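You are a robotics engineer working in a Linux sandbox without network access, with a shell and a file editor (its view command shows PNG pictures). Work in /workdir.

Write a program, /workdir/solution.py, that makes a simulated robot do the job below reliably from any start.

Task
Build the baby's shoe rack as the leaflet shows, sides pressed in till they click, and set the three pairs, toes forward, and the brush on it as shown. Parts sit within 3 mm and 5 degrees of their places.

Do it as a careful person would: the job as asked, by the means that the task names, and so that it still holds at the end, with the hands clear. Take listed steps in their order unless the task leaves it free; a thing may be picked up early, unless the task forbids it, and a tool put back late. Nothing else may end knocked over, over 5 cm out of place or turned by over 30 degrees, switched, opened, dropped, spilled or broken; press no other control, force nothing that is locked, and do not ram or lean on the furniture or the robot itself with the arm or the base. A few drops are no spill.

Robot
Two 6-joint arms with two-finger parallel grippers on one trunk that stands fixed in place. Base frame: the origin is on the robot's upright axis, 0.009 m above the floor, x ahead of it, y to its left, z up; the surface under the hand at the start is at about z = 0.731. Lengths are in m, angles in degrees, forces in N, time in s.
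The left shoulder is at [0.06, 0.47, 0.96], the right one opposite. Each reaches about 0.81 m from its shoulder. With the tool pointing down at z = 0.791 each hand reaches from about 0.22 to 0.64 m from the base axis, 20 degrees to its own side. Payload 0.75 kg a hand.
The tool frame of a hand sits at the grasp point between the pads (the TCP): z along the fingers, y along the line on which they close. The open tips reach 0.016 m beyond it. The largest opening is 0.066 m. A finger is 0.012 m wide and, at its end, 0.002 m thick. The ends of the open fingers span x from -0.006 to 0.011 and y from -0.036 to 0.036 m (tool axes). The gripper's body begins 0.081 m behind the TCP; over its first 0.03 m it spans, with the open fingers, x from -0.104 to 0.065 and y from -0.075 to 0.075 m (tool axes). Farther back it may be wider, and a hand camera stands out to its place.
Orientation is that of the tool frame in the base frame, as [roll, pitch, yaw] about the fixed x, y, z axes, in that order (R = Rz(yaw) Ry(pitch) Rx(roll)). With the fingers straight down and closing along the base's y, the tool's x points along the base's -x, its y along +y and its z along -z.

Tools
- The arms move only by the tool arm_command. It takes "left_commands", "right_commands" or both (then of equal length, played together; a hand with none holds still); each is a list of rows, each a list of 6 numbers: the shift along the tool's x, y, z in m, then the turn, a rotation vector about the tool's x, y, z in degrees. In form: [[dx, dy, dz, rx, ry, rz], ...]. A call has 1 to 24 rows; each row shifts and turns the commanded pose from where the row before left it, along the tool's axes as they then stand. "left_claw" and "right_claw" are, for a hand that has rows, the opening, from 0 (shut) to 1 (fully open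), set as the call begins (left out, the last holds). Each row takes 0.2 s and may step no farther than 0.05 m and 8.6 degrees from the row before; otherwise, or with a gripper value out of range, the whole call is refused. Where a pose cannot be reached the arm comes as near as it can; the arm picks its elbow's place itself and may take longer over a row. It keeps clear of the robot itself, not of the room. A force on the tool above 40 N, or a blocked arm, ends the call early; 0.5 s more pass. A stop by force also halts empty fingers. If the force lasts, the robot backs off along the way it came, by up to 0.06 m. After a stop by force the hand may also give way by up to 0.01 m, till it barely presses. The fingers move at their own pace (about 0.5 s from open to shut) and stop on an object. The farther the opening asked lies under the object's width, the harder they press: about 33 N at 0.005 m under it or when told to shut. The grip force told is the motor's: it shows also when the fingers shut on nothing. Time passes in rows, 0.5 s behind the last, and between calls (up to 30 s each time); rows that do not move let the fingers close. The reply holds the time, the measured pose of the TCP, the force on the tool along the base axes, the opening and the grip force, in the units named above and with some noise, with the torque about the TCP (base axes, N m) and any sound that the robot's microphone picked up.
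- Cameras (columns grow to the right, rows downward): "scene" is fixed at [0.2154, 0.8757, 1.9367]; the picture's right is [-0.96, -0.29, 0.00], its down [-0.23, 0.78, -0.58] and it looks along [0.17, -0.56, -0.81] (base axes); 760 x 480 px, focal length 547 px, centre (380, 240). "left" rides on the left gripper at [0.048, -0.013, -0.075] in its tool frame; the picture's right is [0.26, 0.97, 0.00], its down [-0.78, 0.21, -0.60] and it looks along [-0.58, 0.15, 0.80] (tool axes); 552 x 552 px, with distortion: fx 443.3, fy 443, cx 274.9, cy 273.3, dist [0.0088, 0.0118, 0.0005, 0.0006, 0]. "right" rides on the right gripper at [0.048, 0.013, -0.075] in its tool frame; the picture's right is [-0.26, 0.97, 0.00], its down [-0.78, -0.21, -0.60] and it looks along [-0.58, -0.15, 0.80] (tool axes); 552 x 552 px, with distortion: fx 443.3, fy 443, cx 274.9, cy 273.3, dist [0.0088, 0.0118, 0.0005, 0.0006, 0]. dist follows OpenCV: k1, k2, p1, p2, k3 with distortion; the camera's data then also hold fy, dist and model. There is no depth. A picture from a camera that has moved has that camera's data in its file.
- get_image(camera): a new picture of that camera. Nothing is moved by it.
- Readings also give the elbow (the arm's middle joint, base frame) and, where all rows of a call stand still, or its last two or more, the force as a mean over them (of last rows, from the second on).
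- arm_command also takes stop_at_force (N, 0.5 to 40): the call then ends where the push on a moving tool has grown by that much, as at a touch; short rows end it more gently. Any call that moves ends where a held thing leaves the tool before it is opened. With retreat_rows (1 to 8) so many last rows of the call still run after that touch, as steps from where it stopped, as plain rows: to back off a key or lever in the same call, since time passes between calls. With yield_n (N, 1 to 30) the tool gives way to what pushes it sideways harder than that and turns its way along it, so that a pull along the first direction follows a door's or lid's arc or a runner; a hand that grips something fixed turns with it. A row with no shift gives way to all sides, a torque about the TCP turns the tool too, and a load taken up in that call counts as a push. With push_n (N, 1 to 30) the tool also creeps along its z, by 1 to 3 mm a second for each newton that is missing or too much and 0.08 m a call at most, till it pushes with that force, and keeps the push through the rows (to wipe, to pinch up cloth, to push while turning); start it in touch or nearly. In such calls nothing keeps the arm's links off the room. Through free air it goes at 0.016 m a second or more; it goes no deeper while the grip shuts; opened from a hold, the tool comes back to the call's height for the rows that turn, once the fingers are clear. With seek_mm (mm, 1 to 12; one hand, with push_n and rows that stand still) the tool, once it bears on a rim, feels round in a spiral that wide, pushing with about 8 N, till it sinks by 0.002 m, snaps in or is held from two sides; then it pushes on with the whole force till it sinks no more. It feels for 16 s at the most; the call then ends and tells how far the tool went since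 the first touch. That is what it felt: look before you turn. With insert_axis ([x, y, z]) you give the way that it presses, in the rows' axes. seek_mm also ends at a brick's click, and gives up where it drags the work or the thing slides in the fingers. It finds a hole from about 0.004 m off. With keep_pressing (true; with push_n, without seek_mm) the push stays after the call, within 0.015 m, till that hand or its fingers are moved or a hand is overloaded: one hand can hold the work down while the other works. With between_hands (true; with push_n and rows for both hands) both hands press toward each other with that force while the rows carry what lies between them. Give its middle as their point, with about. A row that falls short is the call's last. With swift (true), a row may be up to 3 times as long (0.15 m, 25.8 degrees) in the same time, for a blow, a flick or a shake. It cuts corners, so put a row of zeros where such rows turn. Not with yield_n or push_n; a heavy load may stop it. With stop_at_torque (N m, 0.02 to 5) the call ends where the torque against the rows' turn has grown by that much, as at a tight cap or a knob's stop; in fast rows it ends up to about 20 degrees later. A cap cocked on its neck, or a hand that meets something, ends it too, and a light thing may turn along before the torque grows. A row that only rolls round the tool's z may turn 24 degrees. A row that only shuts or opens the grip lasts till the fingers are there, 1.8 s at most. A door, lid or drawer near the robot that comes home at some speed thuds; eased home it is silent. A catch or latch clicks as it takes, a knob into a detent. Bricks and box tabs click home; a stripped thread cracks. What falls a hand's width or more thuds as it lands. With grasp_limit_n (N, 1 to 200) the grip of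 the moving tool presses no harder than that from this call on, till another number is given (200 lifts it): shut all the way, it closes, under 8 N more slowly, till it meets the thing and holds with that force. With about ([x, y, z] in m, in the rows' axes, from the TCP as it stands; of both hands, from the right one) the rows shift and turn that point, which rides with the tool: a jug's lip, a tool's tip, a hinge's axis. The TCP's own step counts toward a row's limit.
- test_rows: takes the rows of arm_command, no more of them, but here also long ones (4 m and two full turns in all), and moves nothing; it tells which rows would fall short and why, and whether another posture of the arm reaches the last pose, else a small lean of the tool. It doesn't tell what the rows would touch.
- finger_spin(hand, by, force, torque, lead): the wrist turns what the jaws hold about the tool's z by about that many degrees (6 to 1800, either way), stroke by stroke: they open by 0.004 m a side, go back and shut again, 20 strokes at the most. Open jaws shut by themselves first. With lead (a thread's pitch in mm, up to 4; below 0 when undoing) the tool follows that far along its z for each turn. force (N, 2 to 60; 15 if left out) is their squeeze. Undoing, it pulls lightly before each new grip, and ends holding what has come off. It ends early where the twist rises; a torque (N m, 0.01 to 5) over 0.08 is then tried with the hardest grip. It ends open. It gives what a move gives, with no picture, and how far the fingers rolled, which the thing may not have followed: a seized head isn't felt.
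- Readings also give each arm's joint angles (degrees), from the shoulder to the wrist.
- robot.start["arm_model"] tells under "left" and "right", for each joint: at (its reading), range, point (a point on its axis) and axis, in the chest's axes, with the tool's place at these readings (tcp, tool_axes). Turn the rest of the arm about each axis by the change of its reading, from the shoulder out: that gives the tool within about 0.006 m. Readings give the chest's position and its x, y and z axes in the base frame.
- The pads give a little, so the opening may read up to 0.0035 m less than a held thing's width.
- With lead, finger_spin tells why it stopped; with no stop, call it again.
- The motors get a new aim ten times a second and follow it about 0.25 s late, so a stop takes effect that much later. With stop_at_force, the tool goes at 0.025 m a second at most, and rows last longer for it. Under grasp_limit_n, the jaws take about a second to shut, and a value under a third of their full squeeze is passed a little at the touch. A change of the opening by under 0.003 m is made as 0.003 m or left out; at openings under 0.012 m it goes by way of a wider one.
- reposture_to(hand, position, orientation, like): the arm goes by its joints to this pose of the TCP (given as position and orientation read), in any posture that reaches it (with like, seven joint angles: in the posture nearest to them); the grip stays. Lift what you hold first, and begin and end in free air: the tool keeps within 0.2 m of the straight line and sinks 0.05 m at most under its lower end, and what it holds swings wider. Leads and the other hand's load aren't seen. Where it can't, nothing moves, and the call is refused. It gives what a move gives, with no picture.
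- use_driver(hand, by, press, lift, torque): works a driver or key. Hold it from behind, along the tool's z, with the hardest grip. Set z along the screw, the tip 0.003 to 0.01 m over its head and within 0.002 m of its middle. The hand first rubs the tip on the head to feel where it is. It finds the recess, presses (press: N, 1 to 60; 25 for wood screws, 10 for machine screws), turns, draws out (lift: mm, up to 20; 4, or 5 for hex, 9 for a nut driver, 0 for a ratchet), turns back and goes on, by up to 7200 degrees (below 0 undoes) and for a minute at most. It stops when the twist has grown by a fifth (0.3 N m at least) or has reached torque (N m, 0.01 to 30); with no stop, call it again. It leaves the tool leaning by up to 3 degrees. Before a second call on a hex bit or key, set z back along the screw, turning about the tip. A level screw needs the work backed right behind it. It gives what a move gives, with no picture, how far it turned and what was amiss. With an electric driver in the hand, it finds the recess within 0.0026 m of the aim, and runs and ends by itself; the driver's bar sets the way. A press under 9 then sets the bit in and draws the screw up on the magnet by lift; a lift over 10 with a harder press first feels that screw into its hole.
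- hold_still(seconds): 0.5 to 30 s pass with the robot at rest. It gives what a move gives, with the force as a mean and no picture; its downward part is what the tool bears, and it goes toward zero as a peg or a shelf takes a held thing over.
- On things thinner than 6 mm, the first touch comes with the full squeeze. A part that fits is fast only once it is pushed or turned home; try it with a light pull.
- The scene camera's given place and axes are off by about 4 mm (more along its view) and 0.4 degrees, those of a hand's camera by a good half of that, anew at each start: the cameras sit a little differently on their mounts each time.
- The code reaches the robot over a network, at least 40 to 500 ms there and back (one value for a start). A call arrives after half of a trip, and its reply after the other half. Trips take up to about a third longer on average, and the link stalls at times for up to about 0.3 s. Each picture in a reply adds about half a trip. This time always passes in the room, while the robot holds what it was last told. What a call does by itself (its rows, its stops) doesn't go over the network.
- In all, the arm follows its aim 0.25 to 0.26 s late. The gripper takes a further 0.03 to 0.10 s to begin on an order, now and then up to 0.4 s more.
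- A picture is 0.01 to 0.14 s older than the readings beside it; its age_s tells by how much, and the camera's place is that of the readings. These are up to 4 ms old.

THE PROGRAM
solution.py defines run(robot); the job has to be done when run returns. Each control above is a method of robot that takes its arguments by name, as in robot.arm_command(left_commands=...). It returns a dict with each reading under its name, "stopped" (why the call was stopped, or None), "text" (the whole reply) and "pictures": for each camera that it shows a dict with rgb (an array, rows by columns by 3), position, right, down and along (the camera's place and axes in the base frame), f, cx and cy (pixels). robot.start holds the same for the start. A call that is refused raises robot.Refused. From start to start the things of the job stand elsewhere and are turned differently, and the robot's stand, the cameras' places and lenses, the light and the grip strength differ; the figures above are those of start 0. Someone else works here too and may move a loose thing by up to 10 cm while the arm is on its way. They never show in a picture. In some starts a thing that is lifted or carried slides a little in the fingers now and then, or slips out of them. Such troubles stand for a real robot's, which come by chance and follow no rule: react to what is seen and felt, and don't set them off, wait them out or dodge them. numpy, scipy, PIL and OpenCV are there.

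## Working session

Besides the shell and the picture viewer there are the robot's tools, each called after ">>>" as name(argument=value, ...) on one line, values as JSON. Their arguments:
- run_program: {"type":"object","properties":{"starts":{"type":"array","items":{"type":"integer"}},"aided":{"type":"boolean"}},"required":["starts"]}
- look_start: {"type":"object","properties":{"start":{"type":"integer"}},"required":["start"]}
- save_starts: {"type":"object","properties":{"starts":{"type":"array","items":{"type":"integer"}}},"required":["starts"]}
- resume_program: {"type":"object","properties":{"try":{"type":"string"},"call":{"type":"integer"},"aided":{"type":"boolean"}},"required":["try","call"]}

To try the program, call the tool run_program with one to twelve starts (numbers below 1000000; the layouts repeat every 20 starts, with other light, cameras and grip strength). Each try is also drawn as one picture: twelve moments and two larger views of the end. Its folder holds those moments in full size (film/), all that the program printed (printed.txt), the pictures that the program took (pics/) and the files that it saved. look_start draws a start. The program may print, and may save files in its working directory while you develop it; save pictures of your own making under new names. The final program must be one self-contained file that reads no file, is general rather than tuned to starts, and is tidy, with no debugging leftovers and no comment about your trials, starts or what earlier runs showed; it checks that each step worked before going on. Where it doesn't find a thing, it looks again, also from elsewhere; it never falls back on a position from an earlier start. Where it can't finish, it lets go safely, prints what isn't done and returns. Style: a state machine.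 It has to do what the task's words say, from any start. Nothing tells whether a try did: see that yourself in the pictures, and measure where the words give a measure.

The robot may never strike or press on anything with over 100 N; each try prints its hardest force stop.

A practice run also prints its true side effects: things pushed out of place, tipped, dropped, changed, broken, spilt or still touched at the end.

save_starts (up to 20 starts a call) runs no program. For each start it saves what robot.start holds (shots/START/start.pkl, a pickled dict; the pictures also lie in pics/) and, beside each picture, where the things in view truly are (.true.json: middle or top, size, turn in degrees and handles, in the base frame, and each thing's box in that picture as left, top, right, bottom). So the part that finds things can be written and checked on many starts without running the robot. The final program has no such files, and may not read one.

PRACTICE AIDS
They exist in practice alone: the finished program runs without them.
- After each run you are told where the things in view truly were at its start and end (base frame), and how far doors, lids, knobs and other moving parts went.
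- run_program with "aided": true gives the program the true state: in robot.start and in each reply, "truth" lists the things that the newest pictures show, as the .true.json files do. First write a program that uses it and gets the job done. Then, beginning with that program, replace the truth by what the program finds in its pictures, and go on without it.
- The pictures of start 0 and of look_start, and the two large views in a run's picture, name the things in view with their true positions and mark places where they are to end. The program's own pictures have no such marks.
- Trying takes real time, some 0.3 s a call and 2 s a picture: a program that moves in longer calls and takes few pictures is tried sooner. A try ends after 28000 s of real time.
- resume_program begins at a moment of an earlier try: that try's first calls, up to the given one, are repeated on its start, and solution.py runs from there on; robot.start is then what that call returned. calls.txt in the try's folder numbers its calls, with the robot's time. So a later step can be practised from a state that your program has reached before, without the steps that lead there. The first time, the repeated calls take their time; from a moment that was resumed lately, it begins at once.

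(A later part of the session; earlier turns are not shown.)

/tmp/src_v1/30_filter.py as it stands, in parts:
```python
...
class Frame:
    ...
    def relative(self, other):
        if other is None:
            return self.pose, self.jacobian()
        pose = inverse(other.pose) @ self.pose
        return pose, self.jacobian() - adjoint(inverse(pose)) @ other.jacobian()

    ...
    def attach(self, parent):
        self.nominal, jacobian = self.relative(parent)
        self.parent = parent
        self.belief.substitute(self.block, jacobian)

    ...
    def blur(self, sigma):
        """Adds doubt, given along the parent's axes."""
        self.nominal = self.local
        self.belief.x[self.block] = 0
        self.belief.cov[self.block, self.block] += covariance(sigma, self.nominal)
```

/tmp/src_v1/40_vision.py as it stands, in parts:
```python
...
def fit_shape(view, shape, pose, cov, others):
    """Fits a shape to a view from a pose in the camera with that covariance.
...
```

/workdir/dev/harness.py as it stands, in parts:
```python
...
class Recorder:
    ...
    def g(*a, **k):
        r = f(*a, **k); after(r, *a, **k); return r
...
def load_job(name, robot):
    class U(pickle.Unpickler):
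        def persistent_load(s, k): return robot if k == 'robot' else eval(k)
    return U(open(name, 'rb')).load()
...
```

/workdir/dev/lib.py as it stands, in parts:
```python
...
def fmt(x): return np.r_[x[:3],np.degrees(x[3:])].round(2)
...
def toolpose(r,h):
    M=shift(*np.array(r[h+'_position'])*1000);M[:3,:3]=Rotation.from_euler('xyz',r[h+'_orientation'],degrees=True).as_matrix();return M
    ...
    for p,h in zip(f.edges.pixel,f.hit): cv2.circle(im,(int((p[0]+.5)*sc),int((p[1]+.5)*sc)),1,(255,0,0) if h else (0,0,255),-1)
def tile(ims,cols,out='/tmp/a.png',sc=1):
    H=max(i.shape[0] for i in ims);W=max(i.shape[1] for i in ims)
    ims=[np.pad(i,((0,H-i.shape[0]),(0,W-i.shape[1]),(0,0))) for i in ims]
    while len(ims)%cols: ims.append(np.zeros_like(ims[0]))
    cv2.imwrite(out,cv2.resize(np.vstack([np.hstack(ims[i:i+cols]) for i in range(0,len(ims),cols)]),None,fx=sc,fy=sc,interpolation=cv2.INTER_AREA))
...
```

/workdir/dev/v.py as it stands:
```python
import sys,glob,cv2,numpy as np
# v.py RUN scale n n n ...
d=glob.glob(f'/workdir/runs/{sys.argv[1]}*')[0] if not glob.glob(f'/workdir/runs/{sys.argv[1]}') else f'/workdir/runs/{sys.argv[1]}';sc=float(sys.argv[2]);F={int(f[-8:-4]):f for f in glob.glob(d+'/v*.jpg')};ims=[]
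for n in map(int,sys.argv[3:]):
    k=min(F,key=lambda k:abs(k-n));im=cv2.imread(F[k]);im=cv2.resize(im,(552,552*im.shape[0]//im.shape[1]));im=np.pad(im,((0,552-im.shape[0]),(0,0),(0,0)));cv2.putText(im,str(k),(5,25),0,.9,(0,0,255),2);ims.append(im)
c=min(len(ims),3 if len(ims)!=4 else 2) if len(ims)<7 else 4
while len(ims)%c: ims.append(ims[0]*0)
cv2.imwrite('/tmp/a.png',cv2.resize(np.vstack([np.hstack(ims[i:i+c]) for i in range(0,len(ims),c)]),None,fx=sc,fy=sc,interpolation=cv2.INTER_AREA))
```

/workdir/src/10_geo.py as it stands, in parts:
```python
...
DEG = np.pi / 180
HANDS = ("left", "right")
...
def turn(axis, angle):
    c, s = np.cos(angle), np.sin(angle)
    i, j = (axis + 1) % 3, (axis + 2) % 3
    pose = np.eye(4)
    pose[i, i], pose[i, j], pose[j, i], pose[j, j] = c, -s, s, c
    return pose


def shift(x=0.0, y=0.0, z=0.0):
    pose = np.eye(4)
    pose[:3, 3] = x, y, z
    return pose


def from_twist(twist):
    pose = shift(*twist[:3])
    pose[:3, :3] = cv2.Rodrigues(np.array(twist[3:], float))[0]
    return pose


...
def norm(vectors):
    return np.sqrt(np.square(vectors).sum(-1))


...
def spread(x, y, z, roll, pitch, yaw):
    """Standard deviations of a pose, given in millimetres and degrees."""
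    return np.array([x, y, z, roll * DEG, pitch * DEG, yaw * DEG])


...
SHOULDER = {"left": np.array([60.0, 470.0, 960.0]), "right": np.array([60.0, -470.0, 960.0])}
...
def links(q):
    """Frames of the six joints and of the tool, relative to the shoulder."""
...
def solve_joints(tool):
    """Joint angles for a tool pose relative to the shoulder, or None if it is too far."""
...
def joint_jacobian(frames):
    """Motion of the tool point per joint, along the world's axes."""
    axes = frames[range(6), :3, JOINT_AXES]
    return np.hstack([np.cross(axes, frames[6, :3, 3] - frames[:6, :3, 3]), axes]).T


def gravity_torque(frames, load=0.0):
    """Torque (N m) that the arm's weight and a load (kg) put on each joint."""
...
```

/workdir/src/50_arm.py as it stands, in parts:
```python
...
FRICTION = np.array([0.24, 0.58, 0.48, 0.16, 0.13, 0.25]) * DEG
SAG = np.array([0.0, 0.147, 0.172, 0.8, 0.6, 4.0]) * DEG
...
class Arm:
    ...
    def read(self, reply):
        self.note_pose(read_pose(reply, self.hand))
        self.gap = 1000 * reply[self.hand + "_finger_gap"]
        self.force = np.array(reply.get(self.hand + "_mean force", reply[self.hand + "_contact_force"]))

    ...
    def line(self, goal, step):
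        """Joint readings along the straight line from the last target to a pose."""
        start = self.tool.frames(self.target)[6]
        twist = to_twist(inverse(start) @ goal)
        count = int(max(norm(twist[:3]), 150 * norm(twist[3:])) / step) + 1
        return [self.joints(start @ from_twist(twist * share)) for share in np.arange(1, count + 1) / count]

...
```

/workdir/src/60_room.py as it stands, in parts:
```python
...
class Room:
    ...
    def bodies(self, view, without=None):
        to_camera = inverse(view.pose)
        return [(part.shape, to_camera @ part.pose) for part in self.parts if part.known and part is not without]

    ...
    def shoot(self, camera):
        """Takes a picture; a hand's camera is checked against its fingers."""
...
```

```bash
cd /workdir/dev; cat > j2.py <<'E'
from lib import *
def table(run):
    d=glob.glob(f'/workdir/runs/{run}')[0];L=pickle.load(open(d+'/log.pkl','rb'));aim={};base=0;out=[]
    if L[0][0]!='reposture_to':
        f=sorted(glob.glob(d+'/job[0-9]*.pkl'))[0];base=int(f[-8:-4]);J=load_job(f,None)
        for a in J.room.arms: aim[a.hand]=shift(*SHOULDER[a.hand])@links(a.aim)[6]
    for i,(n,k,r) in enumerate(L,base+1):
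        if n=='reposture_to':
            M=shift(*np.array(k['position'])*1e3);M[:3,:3]=Rotation.from_euler('xyz',k['orientation'],degrees=True).as_matrix();aim[k['hand']]=M
        if n=='arm_command':
            h='left' if 'left_commands' in k else 'right'
            for row in k[h+'_commands']: aim[h]=aim[h]@from_twist(np.array(row)*spread(1000,1000,1000,1,1,1))
            qa=solve_joints(shift(*-SHOULDER[h])@aim[h]);q=solve_joints(shift(*-SHOULDER[h])@toolpose(r,h))
            if qa is None or q is None: continue
            Jq=joint_jacobian(links(q));W=np.r_[np.array(r.get(h+'_mean force',r[h+'_contact_force']))/1000,r[h+'_moment']]
            out.append(Record(i=i,h=h,q=q,qa=qa,J=Jq,tau=-Jq.T@W,g=gravity_torque(links(q)),rows=np.array(k[h+'_commands']),gap=r[h+'_finger_gap'],F=W[:3]*1e3,t=r['t'],claw=k.get(h+'_claw')))
    return out
if __name__=='__main__':
    T=table(sys.argv[1])
    for h in HANDS:
        S=[t for t in T if t.h==h and norm(t.F)<6]
        E=np.array([t.qa-t.q for t in S])/DEG;tau=np.array([t.tau for t in S]);g=np.array([t.g for t in S]);R=[]
        for j in range(6):
            A=np.c_[tau[:,j],g[:,j],np.ones(len(S))];c=np.linalg.lstsq(A,E[:,j],rcond=None)[0];R.append(E[:,j]-A@c);print(h,j,c,'res',R[-1].std().round(3),'tau sd',tau[:,j].std().round(2))
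        R=np.array(R).T*DEG;X=np.array([t.J@r for t,r in zip(S,R)]);X[:,3:]/=DEG
        print('cart sd',X.std(0))
        for t,x,r in zip(S,X,R):
            if any(int(a)<=t.i<=int(b) for a,b in (x.split('-') for x in sys.argv[2:])): print(t.i,len(t.rows),'tau',t.tau.round(2),'ik',(r/DEG).round(2),'cart',x.round(2))
E
python3 j2.py '019*' 456-476 509-529
```

```text
left 0 [0.209 0.    0.307] res 0.229 tau sd 0.21
left 1 [ 0.467  0.005 -0.682] res 0.57 tau sd 0.49
left 2 [ 0.557 -0.454  0.258] res 0.561 tau sd 0.5
left 3 [ 0.201 -0.531 -0.092] res 0.23 tau sd 0.08
left 4 [-0.019  0.099  0.421] res 0.381 tau sd 0.34
left 5 [ 5.741 -1.492  0.146] res 0.333 tau sd 0.03
cart sd [1.65  2.007 5.476 0.503 0.435 0.317]
456 6 tau [ 0.11 -0.23 -0.05  0.04  0.03  0.04] ik [ 0.32  0.11  0.57 -0.53 -0.22  0.25] cart [ 0.61  2.74 -3.83 -0.12  0.52  0.38]
457 6 tau [-0.12  0.08  0.14  0.    0.09  0.03] ik [ 0.38  0.19  0.26 -0.46 -0.08  0.41] cart [ 1.62  2.97 -2.98 -0.13  0.3   0.23]
458 6 tau [ 0.18 -0.36 -0.22 -0.05 -0.06 -0.02] ik [ 0.22  0.3   0.36 -0.26 -0.21  0.  ] cart [ 0.52  2.18 -5.04  0.07  0.54  0.4 ]
459 6 tau [ 0.01 -0.2   0.04 -0.    0.1   0.01] ik [ 0.07  0.13  0.25 -0.04 -0.28 -0.26] cart [ 0.38  0.93 -2.74  0.06  0.3   0.44]
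460 6 tau [-0.16  0.04  0.26  0.01  0.22  0.01] ik [ 0.14  0.3  -0.18 -0.3  -0.14  0.1 ] cart [ 1.52  0.38 -1.54 -0.21  0.08  0.22]
463 1 tau [ 0.67 -0.75 -0.93 -0.04 -0.61  0.  ] ik [-0.06 -0.05  0.07 -0.24 -0.15 -0.22] cart [-0.34 -1.02  0.67 -0.26  0.17  0.25]
464 6 tau [ 0.06  0.17  0.21  0.04  0.1  -0.  ] ik [ 0.13  0.14  0.47 -0.51 -0.27  0.54] cart [-0.27  0.95 -3.54 -0.13  0.23 -0.  ]
465 6 tau [ 0.03 -0.13  0.1   0.    0.14  0.01] ik [ 0.22  0.29  0.21 -0.25 -0.06  0.05] cart [ 0.53  1.95 -4.17  0.05  0.48  0.28]
466 6 tau [-0.08 -0.13 -0.02 -0.01  0.03  0.05] ik [ 0.31  0.17  0.18 -0.13 -0.1   0.01] cart [ 1.67  2.84 -2.84  0.05  0.29  0.39]
467 6 tau [-0.06 -0.05  0.21  0.04  0.21  0.04] ik [ 0.1   0.08  0.34 -0.14 -0.48 -0.18] cart [ 0.96  1.   -2.45 -0.05  0.18  0.56]
468 6 tau [-0.14 -0.12  0.05 -0.06  0.1   0.  ] ik [ 0.28  0.58 -0.19 -0.43  0.08  0.33] cart [ 1.4   1.54 -4.54 -0.1   0.39  0.08]
471 1 tau [-0.3  -0.41 -0.18 -0.14  0.06 -0.02] ik [ 0.39 -0.54 -0.43 -0.41 -0.21  0.06] cart [ 5.17  1.12  9.72 -0.91 -0.81  0.55]
472 6 tau [-0.09  0.06  0.17  0.01  0.14  0.03] ik [ 0.26  0.52 -0.08 -0.47 -0.06  0.19] cart [ 1.38  1.41 -4.44 -0.16  0.45  0.27]
473 6 tau [-0.23  0.05  0.14 -0.    0.1   0.03] ik [ 0.21  0.8  -1.14  0.1   0.36 -0.74] cart [ 3.33  0.44 -1.94 -0.06  0.4   0.54]
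474 6 tau [0.13 0.15 0.11 0.11 0.01 0.02] ik [ 0.23  0.58 -0.66  0.02  0.16 -0.25] cart [ 2.71  1.2  -2.42 -0.    0.2   0.32]
475 6 tau [0.11 0.27 0.26 0.13 0.12 0.03] ik [ 0.22  0.32 -0.42  0.12 -0.08 -0.62] cart [ 2.98  1.45 -0.98 -0.02  0.19  0.71]
476 6 tau [-0.17 -0.14  0.02 -0.03  0.13  0.03] ik [ 0.53  0.63 -0.66 -0.08  0.47 -0.17] cart [ 3.74  3.77 -3.    0.04  0.47  0.4 ]
509 6 tau [-0.02 -0.14  0.05  0.    0.12 -0.01] ik [ 0.15 -0.23  0.52  0.41 -0.12 -0.31] cart [ 1.48  2.81 -0.33  0.4  -0.21  0.4 ]
510 6 tau [-0.08 -0.13  0.1  -0.03  0.17 -0.03] ik [ 0.23  0.32 -0.31  0.04  0.16  0.1 ] cart [ 1.91  1.55 -1.6   0.15  0.08  0.13]
511 6 tau [-0.07 -0.01 -0.03 -0.01 -0.   -0.03] ik [-0.05  0.27 -0.36  0.2   0.3  -0.12] cart [-0.    0.22 -0.82  0.29 -0.02  0.04]
512 6 tau [-0.1  -0.1   0.11 -0.06  0.19 -0.01] ik [ 0.13  0.74 -1.02 -0.06  0.65 -0.06] cart [ 1.03  0.43 -2.2   0.25  0.28  0.2 ]
513 6 tau [ 0.03 -0.02  0.02  0.04  0.02 -0.01] ik [ 0.18  0.51 -0.52  0.06  0.36 -0.34] cart [ 1.41  1.51 -2.48  0.32  0.17  0.51]
516 1 tau [-0.2  -0.48 -0.77 -0.1  -0.59  0.01] ik [ 0.23  0.49 -0.99 -0.16  0.7   0.12] cart [1.72 0.68 0.21 0.04 0.25 0.13]
517 6 tau [ 0.27 -0.08  0.01  0.09  0.04 -0.03] ik [ 0.29 -0.1   0.62 -0.04 -0.14  0.01] cart [ 0.94  3.19 -2.2   0.27  0.28  0.28]
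518 6 tau [-0.03  0.07  0.15 -0.02  0.13 -0.01] ik [ 0.2   0.28 -0.8   0.08  0.74 -0.17] cart [1.87 1.32 1.32 0.22 0.07 0.36]
519 6 tau [ 0.04 -0.3   0.04  0.    0.23 -0.05] ik [ 0.07  0.55 -0.72  0.1   0.39  0.09] cart [ 1.06  0.36 -1.79  0.23  0.06 -0.04]
520 6 tau [ 0.28 -0.17  0.01  0.1   0.09 -0.06] ik [ 0.07  0.56 -0.04  0.26 -0.17  0.18] cart [ 0.88  1.39 -5.44  0.43  0.03 -0.14]
521 6 tau [-0.11 -0.35 -0.35 -0.03 -0.21 -0.  ] ik [ 0.21 -0.18  0.8   0.06 -0.24 -0.14] cart [ 0.47  3.06 -2.21  0.33  0.19  0.35]
524 1 tau [ 0.05 -0.91 -0.89 -0.02 -0.49 -0.03] ik [ 0.13 -0.28 -0.1   0.    0.2   0.25] cart [ 1.23  0.54  3.39 -0.14 -0.11 -0.13]
525 6 tau [ 0.01 -0.05  0.36  0.03  0.44 -0.02] ik [ 0.04  0.09 -0.48 -0.02  0.16 -0.45] cart [ 1.02 -0.76  1.55 -0.18 -0.15  0.49]
526 6 tau [ 0.02  0.08  0.15 -0.01  0.11 -0.04] ik [ 0.07  0.95 -1.45  0.12  0.8  -0.03] cart [ 1.56 -0.15 -2.09  0.31  0.1   0.08]
527 6 tau [ 0.11  0.02  0.03  0.05  0.02 -0.04] ik [ 0.16  1.1  -1.57 -0.01  0.94  0.16] cart [ 1.68  0.35 -2.9   0.35  0.31 -0.  ]
528 6 tau [ 0.53  0.76  0.35  0.31  0.03 -0.08] ik [ 0.18  0.56 -1.17  0.22  0.58  0.17] cart [ 2.98  0.41  0.38  0.11 -0.18 -0.02]
right 0 [0.309 0.    0.223] res 0.252 tau sd 0.23
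right 1 [ 0.508 -0.02  -0.892] res 0.622 tau sd 0.54
right 2 [ 0.571 -0.104 -0.214] res 0.537 tau sd 0.63
right 3 [ 0.014 -0.835 -0.173] res 0.221 tau sd 0.08
right 4 [-0.033 -0.475  0.208] res 0.342 tau sd 0.42
right 5 [ 5.178  2.344 -0.163] res 0.309 tau sd 0.03
cart sd [2.127 1.923 5.864 0.524 0.458 0.345]
```

```bash
cd /workdir/dev; cat > j3.py <<'E'
from lib import *
L=pickle.load(open(glob.glob(f'/workdir/runs/{sys.argv[1]}')[0]+'/log.pkl','rb'));D=[]
for i,(n,k,r) in enumerate(L,400):
    if n=='arm_command' and 'left_commands' in k:
        q=solve_joints(shift(*-SHOULDER['left'])@toolpose(r,'left'))/DEG;j=np.delete(r['left_joint angles'],2)*[-1,1,1,-1,1,-1];D.append(np.r_[q-j,q[2]])
        if 509<=i<=529 or 438<=i<=440: print(i,j,(q-j).round(2),r['left_position'],r['left_orientation'])
D=np.array(D)
for a,b in ((30,45),(45,60),(60,90),(90,150)):
    m=(D[:,6]>a)&(D[:,6]<b);print(a,b,m.sum(),D[m,:6].mean(0),D[m,:6].std(0))
E
python3 j3.py '019*'
```

```text
438 [  4.9  29.4 103.2 -51.1  59.9 -60.7] [-0.05  0.02 -0.07  0.01  0.07 -0.03] [0.4903, 0.3715, 0.8416] [177.8, -42.3, -81.8]
440 [  4.9  29.4 103.2 -51.5  59.9 -60. ] [-0.07 -0.01 -0.05  0.01  0.03 -0.1 ] [0.491, 0.3707, 0.8424] [178.4, -42.6, -82.4]
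509 [ -50.3   58.    39.7    0.1   84.2 -148.8] [-0.03  0.15 -0.34  0.01  0.21 -0.06] [0.4286, 0.0261, 0.8289] [179.1, 1.7, -81.5]
510 [ -50.5   57.6   40.1    0.8   84.4 -149.4] [-0.04 -0.03  0.08 -0.02 -0.05 -0.04] [0.4276, 0.0277, 0.8306] [179.6, 2.2, -81.2]
511 [ -50.2   57.8   40.     0.5   84.3 -149. ] [-0.02  0.05 -0.11 -0.07  0.04 -0.08] [0.4295, 0.0285, 0.8293] [179.3, 2.0, -81.2]
512 [ -50.5   57.5   40.3    0.7   84.1 -149.2] [-0.01  0.04 -0.04 -0.02  0.02 -0.1 ] [0.4279, 0.0273, 0.8305] [179.6, 2.0, -81.3]
513 [ -50.5   58.    39.8    0.3   84.6 -148.9] [-0.07 -0.01  0.01  0.12  0.04 -0.04] [0.4261, 0.027, 0.8283] [179.1, 2.3, -81.7]
516 [ -50.4   58.4   38.9    0.1   85.5 -148.9] [-0.03 -0.05  0.01 -0.06  0.01 -0.06] [0.4261, 0.0272, 0.8293] [178.6, 2.4, -81.5]
517 [ -50.6   58.9   38.3    0.2   85.4 -149.1] [ 0.01  0.04 -0.09  0.    0.12 -0.03] [0.4263, 0.0254, 0.8269] [178.8, 2.4, -81.5]
518 [ -50.2   58.    40.2   -0.    84.2 -148.9] [-0.02 -0.07  0.07  0.   -0.07 -0.04] [0.4277, 0.0284, 0.8265] [178.8, 2.0, -81.3]
519 [ -50.2   58.    39.7   -0.    84.8 -149. ] [ 0.02  0.06 -0.13  0.02  0.12 -0.  ] [0.428, 0.0288, 0.8288] [178.7, 2.2, -81.2]
520 [ -50.3   58.1   38.9   -0.2   85.5 -148.9] [-0.01  0.03 -0.02  0.08  0.01 -0.13] [0.427, 0.0271, 0.8317] [178.6, 2.1, -81.3]
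521 [ -50.4   59.1   38.2    0.2   85.4 -149. ] [-0.   -0.04  0.06  0.01 -0.05 -0.05] [0.4278, 0.0265, 0.8254] [178.8, 2.4, -81.4]
524 [ -50.3   59.2   37.9   -0.1   86.  -149. ] [-0.01 -0.05  0.03  0.07 -0.03 -0.05] [0.4272, 0.0273, 0.8263] [178.4, 2.6, -81.3]
525 [ -50.2   58.6   38.9    0.1   85.2 -148.5] [-0.02 -0.03  0.07  0.04 -0.01 -0.06] [0.4283, 0.0285, 0.8268] [178.7, 2.4, -81.7]
526 [ -50.4   57.6   39.8   -0.1   84.6 -149.2] [ 0.02  0.09 -0.06 -0.01  0.13 -0.08] [0.4266, 0.0266, 0.8317] [178.8, 1.8, -81.1]
527 [ -50.5   58.    40.    -0.    84.9 -149.3] [ 0.03  0.02 -0.07  0.07  0.01 -0.01] [0.425, 0.0281, 0.8274] [178.6, 2.5, -81.2]
528 [ -50.5   58.4   39.5   -0.3   85.4 -148.9] [-0.02  0.07 -0.15  0.06  0.07 -0.04] [0.4234, 0.0275, 0.8259] [178.1, 2.7, -81.6]
529 [ -50.6   58.3   39.7   -0.1   85.1 -149. ] [ 0.03  0.12 -0.22  0.03  0.2  -0.01] [0.4236, 0.0274, 0.8258] [178.3, 2.7, -81.6]
30 45 108 [-0.006  0.027 -0.055  0.019  0.059 -0.05 ] [0.031 0.067 0.12  0.042 0.089 0.043]
45 60 468 [ 0.001  0.004 -0.004  0.002  0.005 -0.047] [0.033 0.052 0.086 0.061 0.076 0.054]
60 90 308 [-0.001 -0.006  0.016  0.021 -0.028 -0.051] [0.034 0.043 0.065 0.056 0.066 0.05 ]
90 150 120 [-0.003  0.004  0.006  0.012 -0.02  -0.064] [0.038 0.038 0.051 0.087 0.067 0.091]
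```

```bash
cd /workdir/dev; cat > j4.py <<'E'
from lib import *
def table(run):
    d=glob.glob(f'/workdir/runs/{run}')[0];L=pickle.load(open(d+'/log.pkl','rb'));aim={};base=0;out=[];sim={}
    if L[0][0]!='reposture_to':
        f=sorted(glob.glob(d+'/job[0-9]*.pkl'))[0];base=int(f[-8:-4]);J=load_job(f,None)
        for a in J.room.arms: aim[a.hand]=shift(*SHOULDER[a.hand])@links(a.aim)[6];sim[a.hand]=a.aim
    for i,(n,k,r) in enumerate(L,base+1):
        if n=='reposture_to':
            h=k['hand'];M=shift(*np.array(k['position'])*1e3);M[:3,:3]=Rotation.from_euler('xyz',k['orientation'],degrees=True).as_matrix();aim[h]=M;qa=solve_joints(shift(*-SHOULDER[h])@M);sim[h]=np.clip(sim.get(h,qa),qa-FRICTION,qa+FRICTION);rows=[]
        elif n=='arm_command':
            h='left' if 'left_commands' in k else 'right';rows=k[h+'_commands']
            for row in rows:
                aim[h]=aim[h]@from_twist(np.array(row)*spread(1000,1000,1000,1,1,1));qa=solve_joints(shift(*-SHOULDER[h])@aim[h])
                if qa is not None: sim[h]=np.clip(sim[h],qa-FRICTION,qa+FRICTION)
        else: continue
        P=toolpose(r,h);q=solve_joints(shift(*-SHOULDER[h])@P)
        if qa is None or q is None: continue
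        qp=sim[h]+SAG*gravity_torque(links(q),.03*(r[h+'_finger_gap']<.026));Pp=shift(*SHOULDER[h])@links(qp)[6]
        out.append(Record(i=i,h=h,q=q,qa=qa,e=(q-qp)/DEG,x=np.r_[P[:3,3]-Pp[:3,3],Rotation.from_matrix(P[:3,:3]@Pp[:3,:3].T).as_rotvec()/DEG],rows=np.array(rows),F=np.array(r[h+'_contact_force']),P=P))
    return out
if __name__=='__main__':
    T=sum((table(r) for r in sys.argv[2:]),[]);S=[t for t in T if t.h[0]==sys.argv[1] and norm(t.F)<6]
    X=np.array([t.x for t in S]);I=np.array([t.i for t in S]);im=np.full((900,1400,3),255,np.uint8)
    for j in range(6):
        y0=75+150*j;sc=7 if j<3 else 50;cv2.line(im,(0,y0),(1400,y0),(0,0,0));cv2.putText(im,'x y z rx ry rz'.split()[j]+(' +-5mm' if j<3 else ' +-1deg'),(5,y0-55),0,.5,(0,0,0))
        for s in (-1,1): cv2.line(im,(0,y0+s*(35 if j<3 else 50)),(1400,y0+s*(35 if j<3 else 50)),(200,200,200))
        for t in S:
            px=int((t.i-I[0])/(I[-1]-I[0])*1390);cv2.circle(im,(px,int(y0-sc*t.x[j])),1,(255,0,0) if t.P[2,3]<900 else (0,0,255),-1)
            if not len(t.rows): cv2.line(im,(px,0),(px,900),(0,200,0))
    cv2.imwrite('/tmp/a.png',im);print(I[0],I[-1])
E
python3 j4.py l '019*'
```

```text
400 3155
```

View /tmp/a.png

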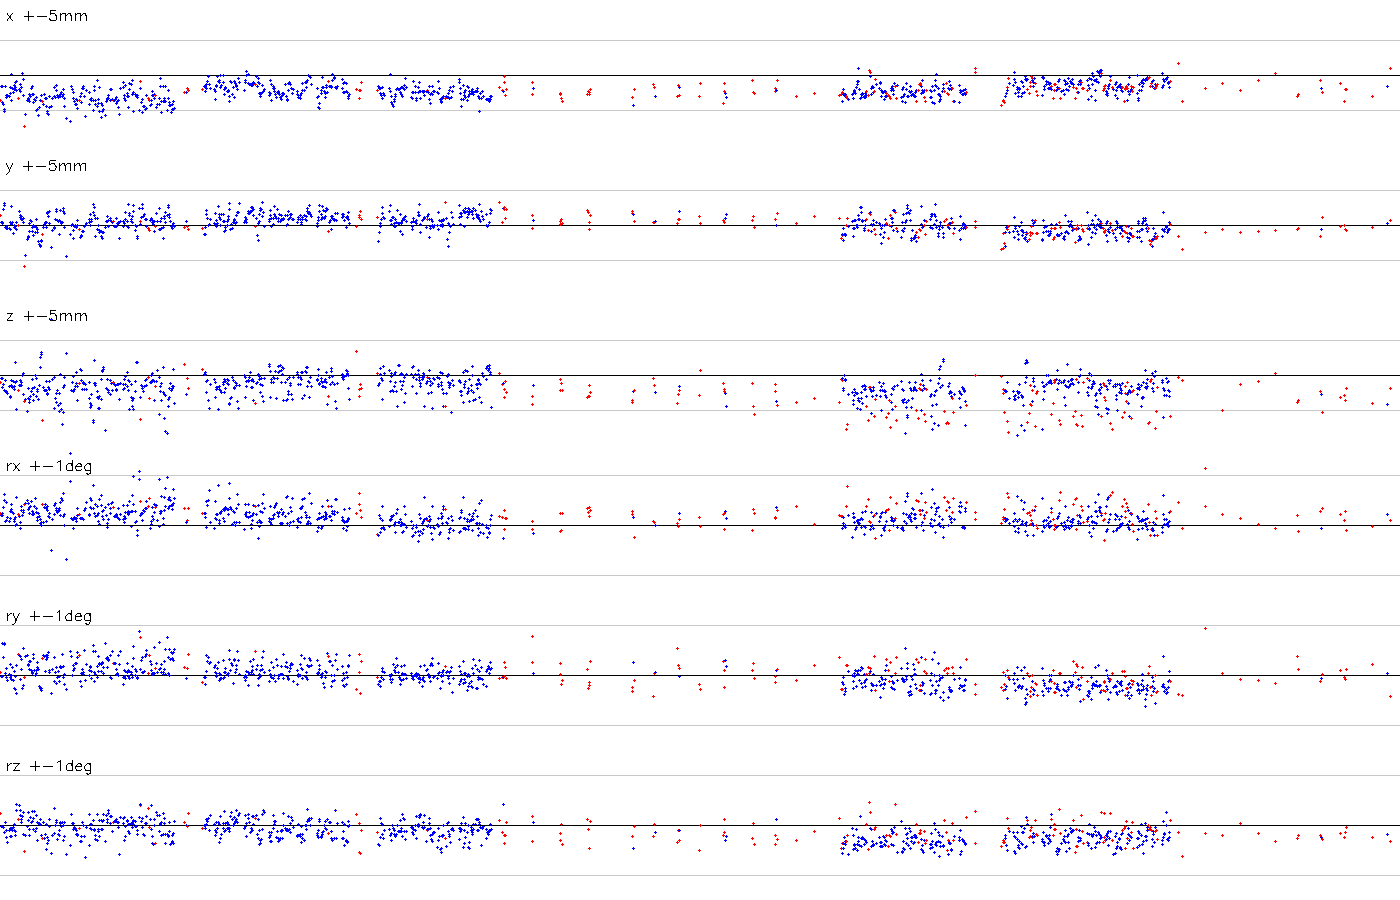

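```bash
cd /workdir/dev; cat > j5.py <<'E'
from j4 import *
for run in sys.argv[1:]:
    T=table(run);D={}
    for a,b in zip(T,T[1:]):
        if a.h==b.h and b.i==a.i+1 and len(a.rows)==len(b.rows)>4 and norm(a.P[:3,3]-b.P[:3,3])<9 and max(norm(a.F),norm(b.F))<4:
            d=b.x-a.x;Rz=turn(2,a.q[0])[:3,:3];D.setdefault((a.h[0],len(a.rows),int(np.digitize(a.q[2]/DEG,[45,62,90]))),[]).append(np.r_[d[:3]@Rz,d[3:]@Rz,b.e-a.e])
    for k,v in sorted(D.items()):
        if len(v)>3: print(run,k,len(v),(np.sqrt(np.mean(np.square(v),0))/2**.5).round(2))
E
python3 j5.py '011*' '013*' '015*' '019*'
```

```text
011* ('l', 9, 1) 7 [0.45 0.24 0.98 0.05 0.18 0.13 0.04 0.18 0.41 0.06 0.39 0.11]
011* ('r', 9, 1) 6 [0.57 0.44 0.74 0.14 0.08 0.07 0.09 0.12 0.2  0.14 0.1  0.09]
013* ('l', 9, 1) 9 [1.17 0.36 1.43 0.17 0.26 0.1  0.09 0.14 0.36 0.17 0.26 0.12]
013* ('l', 9, 3) 5 [0.57 0.34 1.01 0.04 0.15 0.18 0.07 0.17 0.06 0.06 0.09 0.19]
015* ('l', 5, 1) 4 [0.4  0.15 1.15 0.04 0.12 0.08 0.02 0.1  0.07 0.05 0.09 0.08]
015* ('l', 9, 1) 28 [0.58 0.51 0.92 0.12 0.16 0.12 0.07 0.15 0.32 0.13 0.29 0.11]
015* ('l', 9, 3) 6 [1.08 0.76 0.46 0.09 0.17 0.16 0.14 0.12 0.21 0.14 0.17 0.26]
019* ('l', 6, 0) 38 [0.85 1.11 1.64 0.13 0.19 0.15 0.12 0.29 0.51 0.13 0.3  0.16]
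019* ('l', 6, 1) 156 [0.79 0.98 1.16 0.12 0.17 0.14 0.1  0.22 0.38 0.13 0.25 0.17]
019* ('l', 6, 2) 70 [0.74 0.81 0.93 0.12 0.14 0.14 0.11 0.17 0.3  0.13 0.22 0.2 ]
019* ('l', 6, 3) 7 [0.83 0.58 0.73 0.17 0.07 0.13 0.14 0.16 0.22 0.21 0.12 0.35]
019* ('r', 6, 0) 7 [1.29 0.65 2.75 0.07 0.2  0.09 0.07 0.22 0.74 0.08 0.46 0.16]
019* ('r', 6, 1) 115 [0.87 0.79 1.45 0.11 0.17 0.13 0.09 0.18 0.39 0.13 0.27 0.17]
019* ('r', 6, 2) 83 [0.77 0.75 0.93 0.11 0.13 0.11 0.1  0.13 0.26 0.14 0.21 0.17]
019* ('r', 6, 3) 7 [0.78 0.61 0.53 0.15 0.14 0.08 0.14 0.13 0.25 0.3  0.22 0.36]
```

```bash
cd /workdir; grep -h "lower " runs/01[1-6]*/notes.txt | cut -c1-150| head; awk '/^\[747\]/{p=1} p' runs/019_start6/notes.txt | grep -v "home\|view" | sed -n 1,75p | sed 's/hover miss \[[^]]*\]//; s/cpu=[0-9]*//' | cut -c1-160
```

```text
[135] lower 0.00 8.01 h 9.56 [-1.13 -0.73 9.61 -0.08 0.09 0.05] [-0.8 1.11 1.4 ]
[136] lower 0.00 4.06 h 4.65 [-1.49 1.3 4.7 -0.08 -0.01 0.26] [-0.9 1.62 1.81]
[131] lower 0.00 8.21 h 9.01 [ 0.44 0.81 9.05 -0.07 -0.06 0.22] [ 0.35 -0.4 0.07]
[132] lower 0.00 3.51 h 4.30 [ 0.15 0.69 4.34 -0.07 -0.16 0.22] [ 0.28 -0.52 -0.34]
[127] lower 0.00 7.70 h 7.88 [-0.39 0.73 7.92 -0.07 -0.34 0.12] [-0.55 0.25 -0.65]
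[128] lower 0.00 2.38 h 3.99 [-0.69 0.72 3.92 0.13 -0.44 0.11] [ 0.1 -0.57 -0.01]
[161] lower 0.00 7.31 h 8.38 [ 0.12 -0.14 8.34 0.07 -0.23 0.06] [-0.15 -0.41 -0.21]
[162] lower 0.00 2.88 h 5.37 [-0.02 0.08 5.26 0.18 -0.14 0.11] [ 0.63 0.17 -0.38]
[205] lower 0.00 14.43 h 14.44 [-0.59 0.23 14.44 -0.13 -0.04 -0.11] [-1.2 0.72 0.18]
[206] lower 0.00 8.94 h 10.55 [ 0.33 0.61 10.55 -0.03 -0.14 -0.13] [ 0.02 -0.64 0.5 ]
[747] PLACED rail [-0.57 -0.42 -0.91 -0.45 0.21 -0.07] 0.80
[747] == pick t=1488  shoe 16 right lean20 roll0 at[ 0. 12. 11.] cost 0.81 from [ 633. -265. -0.] SLOT [-74. -76. 46.]
[761] take  at grasp [-5.33 -2.5 3.32 0. -0.87 -0.04] [-2.23 -0.48 0.75]
[762] closed 26.60 of 28.50
[764] in hand [ 1.45 3.52 3.65 1.25 -2.68 2.29] 1.49 gap 26.60
[767] in hand [ 1.41 2.32 2.02 0.21 -3.39 2.37] 0.73 gap 26.60
[775] inspected [ 2.17 2.56 5.18 -0.27 -2.09 1.86] 0.58
[783] in hand [ 2.69 3.2 3.86 3.06 -1.61 4.64] 1.88 gap 26.60
[783] over [[ 5.25 -1.84 -5.37] [ 0.47 -0.55 -0.33]]
[791] in hand [ 2.58 2.78 4.08 2.66 -0.54 4.6 ] 1.84 gap 26.60
[791] over [[-0.41 0.26 2.15] [-0.29 0.21 0.62]]
[795] lowered -0.86 [ 0.77 0.31 -0.84 -0.07 -0.05 -0.18] [-0.62 -0.91 0.35]
[800] LEFT shoe [-1.36 1.78 -1.29 -0.14 2.39 -2.44] 0.45
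[800] == pick t=1586  shoe 16 left lean-0 roll0 at[ 0. 12. 11.] cost 0.00 from [357. 85. 45.] SLOT [-74. -76. 46.]
[812] take  at grasp [-0.95 -1.35 0.01 -0.49 0.16 -0.1 ] [0.33 0.21 0.77]
[813] closed 24.40 of 28.50
[815] in hand [ 0.55 0.19 -2.41 0.53 -0.22 -1.05] 0.98 gap 24.40
[817] in hand [ 0.56 0.17 -2.41 0.53 -0.22 -1.05] 2.89 gap 24.40
[825] inspected [ 0.41 -0.1 1.07 -1.04 -3.23 -0.14] 1.44
[833] in hand [-1.63 8.82 -3.31 0.81 -1.97 -2.86] 1.95 gap 24.40
[833] over [[-4.52 11.53 -5.21] [ 0.35 9.79 -3.06]]
[841] in hand [ -2.03 7.25 -10.21 6.07 -0.31 -4.04] 0.97 gap 24.40
[841] over [[ -3.14 -1.4 -11.44] [ -0.7 -2.54 -3.53]]
[849] in hand [ -2.02 7.24 -10.31 6.13 -0.34 -4.04] 0.77 gap 24.40
[849] over [[0.19 0.15 0.25] [0.11 0.18 0.34]]
[853] lowered -1.22 [-1.55 -0.11 -1.23 0.09 0.07 0.02] [ 0.12 -0.42 0.4 ]
[858] LEFT shoe [-2.71 -6.11 -2.69 1.16 2.71 -0.08] 0.63
[858] == pick t=1685  shoe 16 left lean-0 roll0 at[ 0. 12. 11.] cost 0.00 from [349. 85. 43.] SLOT [-74. -76. 46.]
[868] take  at grasp [ 0.66 -0.55 -0.57 0.11 -0.23 -0.04] [-0.29 -0.05 0.8 ]
[869] closed 24.80 of 28.50
[871] in hand [-0.97 5.91 -8.69 4.55 0.23 0.43] 1.16 gap 24.40
[873] in hand [-0.97 5.91 -8.69 4.56 0.23 0.43] 2.95 gap 24.40
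[884] inspected [-0.5 5.66 -7.11 2.85 -8.23 -1.51] 2.52
[891] in hand [ 0.42 8.46 -11.6 7.07 -8.65 -2.48] 0.76 gap 24.40
[891] over [[-0.52 3.33 -7.51] [ 1.45 2.38 0.03]]
[896] in hand [ 0.62 8.72 -11.76 7. -9.56 -2.71] 0.60 gap 24.40
[896] over [[-0.09 0.15 0.17] [ 0.36 0. 0.52]]
[900] lowered -2.36 [-0.58 -0.24 -2.35 -0.12 -0.03 -0.2 ] [-0.52 0.37 0.26]
[907] LEFT shoe [ 2.45 -7.55 -1.45 -0.47 3.33 4.83] 0.47
[907] == pick t=1770  shoe 16 left lean-0 roll0 at[ 0. 12. 11.] cost 0.00 from [348. 80. 45.] SLOT [-74. -76. 46.]
[919] take  at grasp [-0.05 0.73 -0.08 0.01 0.29 -0.02] [ 0.11 -0.1 0.55]
[920] closed 24.40 of 28.50
[922] in hand [ 0.72 0.09 -0.15 0.28 -0. -0.02] 2.98 gap 24.40
[924] in hand [-1.05 7.21 -9.73 5.4 -0.91 -0.08] 1.57 gap 24.40
[933] inspected [-2.52 3.3 -4.35 3.37 -8.12 -0.78] 1.22
[941] in hand [ -1.5 3.46 -5.26 4.86 -11.37 0.33] 2.49 gap 24.40
[941] over [[ 1.75 0.83 -2.86] [-0.52 1.45 1.16]]
[948] in hand [ -0.63 3.8 -5.6 5.18 -10.57 -0.89] 2.71 gap 24.40
[948] over [[-0.36 0.18 0.49] [ 1.9 -0.57 0.5 ]]
[955] in hand [ 0.13 3.53 -4.49 5.08 -11.35 -1.22] 2.81 gap 24.40
[955] over [[-0.14 -0.06 0.96] [ 0.5 -0.26 1.22]]
[959] lowered -2.03 [-0.15 0.35 -2.03 -0.02 -0.19 0.25] [ 0.23 -0.12 0.64]
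[964] LEFT shoe [ 0.4 -1.44 -3.8 1.12 3.8 1.32] 0.82
[964] == pick t=1862  shoe 16 left lean-0 roll0 at[ 0. 12. 11.] cost 0.00 from [354. 83. 42.] SLOT [-74. -76. 46.]
[975] take  at grasp [-0.26 -0.39 -0.91 0.13 0.23 0.19] [-0.02 -0.31 0.69]
[976] closed 24.40 of 28.50
[978] in hand [-2.07 -1.3 0.85 -0.85 -0.5 -1.2 ] 1.50 gap 24.40
[980] in hand [ -2.39 6.99 -10.96 6.93 2.16 -1.11] 0.98 gap 24.40
[988] inspected [ -2.26 6.94 -11.07 6.87 1.54 -1.23] 0.68
[994] in hand [ -2.12 6.69 -11.2 6.66 1.11 -1.36] 0.62 gap 24.40
[994] over [[-0.2 -0.38 0.06] [-0.39 -0.32 -0.19]]
[997] lowered 0.40 [0.04 0.45 0.41 0.01 0.36 0.17] [-0.25 0.53 0.49]
[1002] LEFT shoe [ 3.14 -5.5 0.6 -1.83 0.38 -0.05] 0.52
[1002] == pick t=1922  shoe 16 left lean-0 roll0 at[ 0. 12. 11.] cost 0.00 from [350. 80. 47.] SLOT [-74. -76. 46.]
[1012] take  at grasp [-0.8 -0.42 2.15 -0.27 0.33 0.19] [ 0.06 -0.06 0.77]
[1013] closed 24.40 of 28.50
[1015] in hand [ -1.85 5.95 -10.68 6.29 1.38 -0.32] 0.87 gap 24.40
[1017] in hand [ -2.09 6.2 -10.95 6.52 2.09 -0.18] 0.77 gap 24.40
[1028] inspected [ -2.57 12.07 -10.21 4.53 -2.39 -1.52] 1.63
[1036] in hand [-0.53 -1.94 -0.57 -0.85 -4.63 0.7 ] 1.32 gap 24.10
[1036] over [[ 4.63 -13.74 13.85] [ 0.22 -12.76 5.64]]
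[1043] in hand [-0.87 -2.31 -1.62 -0.23 -5.46 0.46] 1.36 gap 24.40
[1043] over [[-0.97 -0.76 -2.23] [-0.45 -0.95 -0.57]]
[1046] lowered 0.45 [ 0.1 -1.2 0.43 0.09 0.06 0.1 ] [ 0.15 -0.07 0.29]
[1051] LEFT shoe [ 0.75 0.89 -0.51 -0.62 1.23 -2.34] 0.43
```

```bash
cd /workdir; awk '/^\[747\]/{p=1} p' runs/019_start6/notes.txt | grep "view" | sed -n 1,32p | sed -E 's/ (pl|ho|si|sl|ra|br)[0-9]+!?:[^ ]*//g; s/ sh1[^6]!?:[^ ]*//g' | tr '\n' ' '; cd dev; python3 v.py 019 0.85 811 815 819 822 825 832
```

```text
[747]  view r [749]  view r sh16:0.91/91/0.8 [752]  view r sh16:0.88/94/1.0 [760]  view r sh16:0.89/84/1.5 [764]  view r sh16:0.67/54/2.6 [767]  view r sh16:0.73/55/1.4 [769]  view r sh16:0.71/54/1.2 [771]  view l sh16:0.70/56/1.0 [773]  view l sh16:0.64/25/1.1 [775]  view l sh16:0.79/43/1.4 [782]  view r sh16:0.73/55/1.6 [783]  view l sh16:0.74/43/2.0 [790]  view r sh16:0.68/60/2.5 [791]  view l sh16:0.76/45/2.8 [799]  view l sh16:0.90/82/2.2 [800]  view r sh16:0.89/92/2.1 [802]  view l sh16:0.85/81/1.4 [806]  view l sh16:0.85/65/0.9 [811]  view l sh16:0.81/62/1.2 [815]  view l sh16:0.64/48/1.8 [817]  view l sh16!:0.48/54/0.9 [819]  view l sh16!:0.53/53/0.8 [821]  view r sh16:0.69/62/2.1 [823]  view r sh16:0.67/55/1.2 [825]  view r sh16!:0.53/55/2.1 [832]  view l sh16:0.76/58/3.1 [833]  view r sh16:0.67/51/1.7 [840]  view l sh16:0.64/56/1.8 [841]  view r sh16!:0.60/51/1.9 [848]  view l sh16:0.63/59/0.3 [849]  view r sh16!:0.48/56/2.3 [857]  view l sh16:0.73/64/3.8 
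```

View /tmp/a.png

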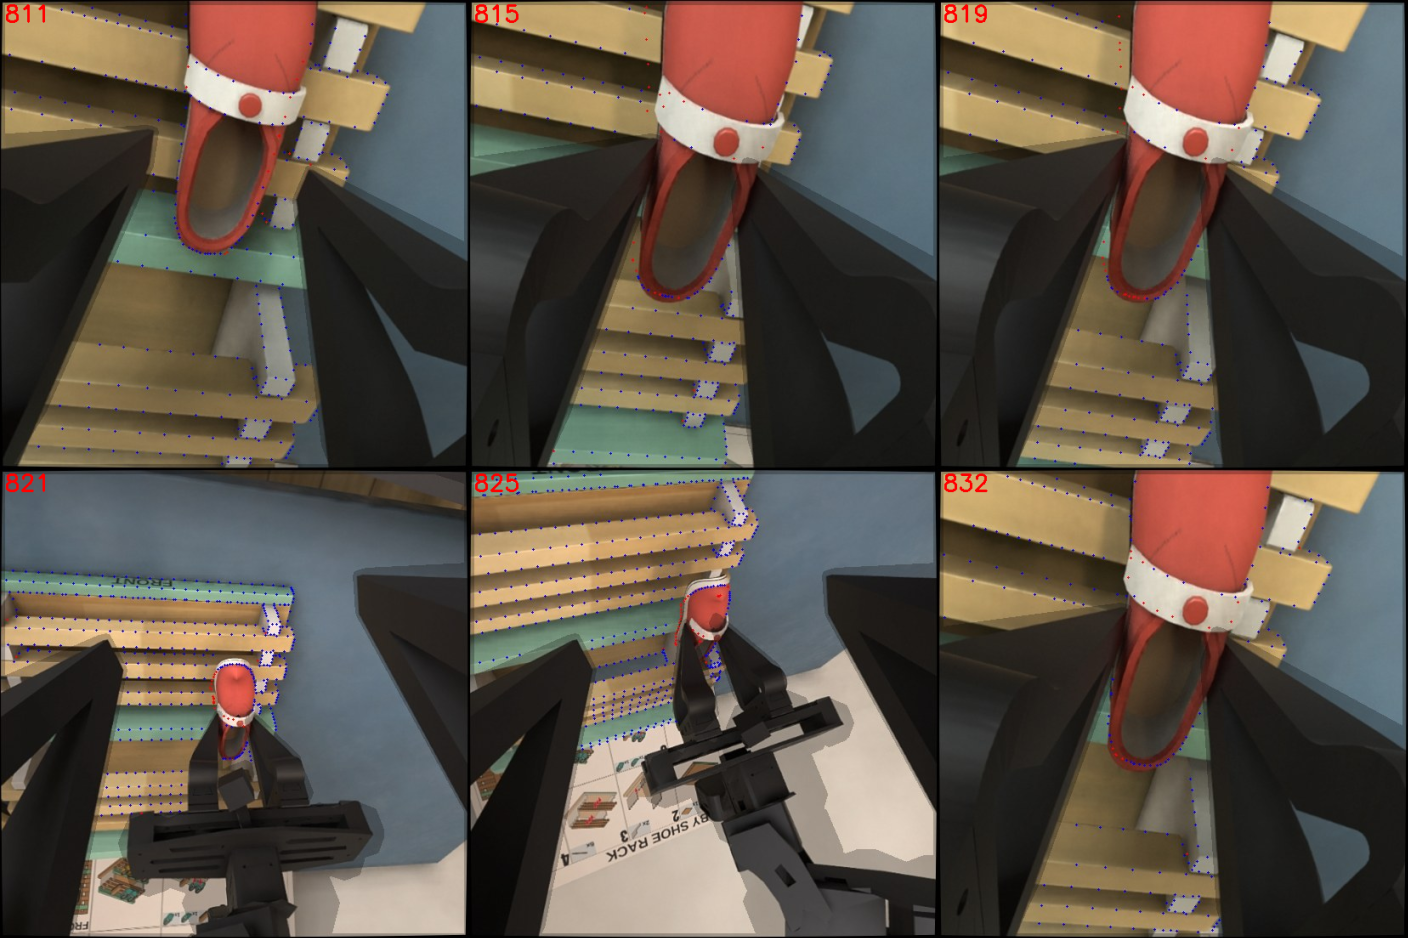

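```bash
cd /workdir/dev; ls ../runs/019_start6/pics | head -4; ls ../runs/019_start6/pics | wc -l; cat > q1.py <<'E'
from lib import *
def pics(run,base):
    d=f'/workdir/runs/{run}';L=pickle.load(open(d+'/log.pkl','rb'));fs=sorted(glob.glob(d+'/pics/*.png'),key=lambda f:int(f.split('/')[-1].split('_')[0]));I=[i for i,(n,k,r) in enumerate(L) if r['pictures']];fs=fs[-len(I):]
    return {i+base+1:(L[i][2],f) for i,f in zip(I,fs)},{i+base+1:l[2] for i,l in enumerate(L)}
def view_at(R,P,A,n):
    r,f=P[n];(c,p),=r['pictures'].items();k=max(k for k in A if k<n and 'left_position' in A[k] and k not in P)
    for a in R.arms: a.read(A[k])
    R.robot=Record(get_image=lambda camera:{'pictures':{c:{**p,'rgb':cv2.imread(f)[:,:,::-1]}}})
    cam=R.arms[c=='right'].camera if c!='scene' else R.scene
    return R.shoot(cam)
if __name__=='__main__':
    P,A=pics('019_start6',399)
    for job,ns,h,lean in ((800,(815,821,825),0,0),(858,(871,),0,0),(907,(922,),0,0),(747,(764,771,775),1,20)):
        R=load_job(f'/workdir/runs/019_start6/job{job:04d}.pkl',None).room;part=R.parts[16];arm=R.arms[h];arm.read(A[ns[0]-2]);part.attach(arm.tool);part.blur(spread(2,2,2,2,2,2))
        for n in ns:
            v=view_at(R,P,A,n);pose,J=part.relative(v.camera.frame);out=[]
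            for sx in (.76,.8,.84,.88,.92,.96,1):
              for sz in (1,1.05):
                S=copy.copy(part.shape);S.grid=S.grid*[sx,1,sz];S.strap=S.strap*[sx,1,sz]
                f=fit_shape(v,S,pose,J@R.belief.cov@J.T,R.bodies(v,part));out.append((round(f.quality,2),round(f.share,2),sx,sz,fmt(f.twist).tolist()))
            print(n,arm.gap,*sorted(out)[::-1][:2])
E
python3 q1.py | sed 's/np.float64//g'
```

```text
1001_right.json
1001_right.png
1003_right.json
1003_right.png
1670
815 24.400000000000002 ((0.4), (0.84), 0.84, 1, [1.37, -0.31, 0.46, 0.04, 0.78, -1.59]) ((0.4), (0.83), 0.84, 1.05, [1.62, -0.72, -0.37, -0.19, -0.15, -1.57])
821 24.400000000000002 ((0.61), (0.91), 0.88, 1, [1.89, 1.54, -2.41, -1.53, -1.16, -1.39]) ((0.6), (0.88), 0.84, 1, [2.2, -0.3, -0.64, -1.94, -1.52, -1.33])
825 24.400000000000002 ((0.53), (0.75), 0.84, 1, [0.4, 1.07, -0.95, -3.07, 1.37, 0.91]) ((0.52), (0.78), 0.8, 1.05, [1.18, -0.82, -0.88, -3.49, 1.89, 0.54])
871 24.400000000000002 ((0.49), (0.77), 0.88, 1.05, [-0.23, -0.44, -0.7, -0.65, -0.63, 2.46]) ((0.44), (0.82), 0.92, 1.05, [-0.55, 1.69, -3.44, 0.92, -1.06, 1.59])
922 24.400000000000002 ((0.46), (0.83), 0.8, 1, [-0.11, -2.29, 3.32, -1.94, -1.6, 2.02]) ((0.43), (0.83), 0.8, 1.05, [-0.16, -2.61, 2.28, -2.07, -1.13, 2.06])
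764 26.599999999999998 ((0.51), (0.86), 0.8, 1.05, [-3.69, 1.3, 0.78, 0.48, 3.14, 3.48]) ((0.51), (0.86), 0.8, 1, [-3.28, 1.12, 1.57, 0.63, 1.82, 3.47])
771 26.599999999999998 ((0.43), (0.74), 1, 1, [-0.36, 0.21, 0.61, -1.42, -1.6, 0.74]) ((0.42), (0.74), 0.96, 1, [-0.47, 0.26, 0.65, -1.37, -2.24, 0.99])
775 26.599999999999998 ((0.48), (0.88), 0.96, 1.05, [0.86, -0.37, -2.92, -1.3, -0.05, 1.72]) ((0.48), (0.86), 0.76, 1.05, [-0.31, 1.44, -4.18, -0.56, -0.44, 1.15])
```

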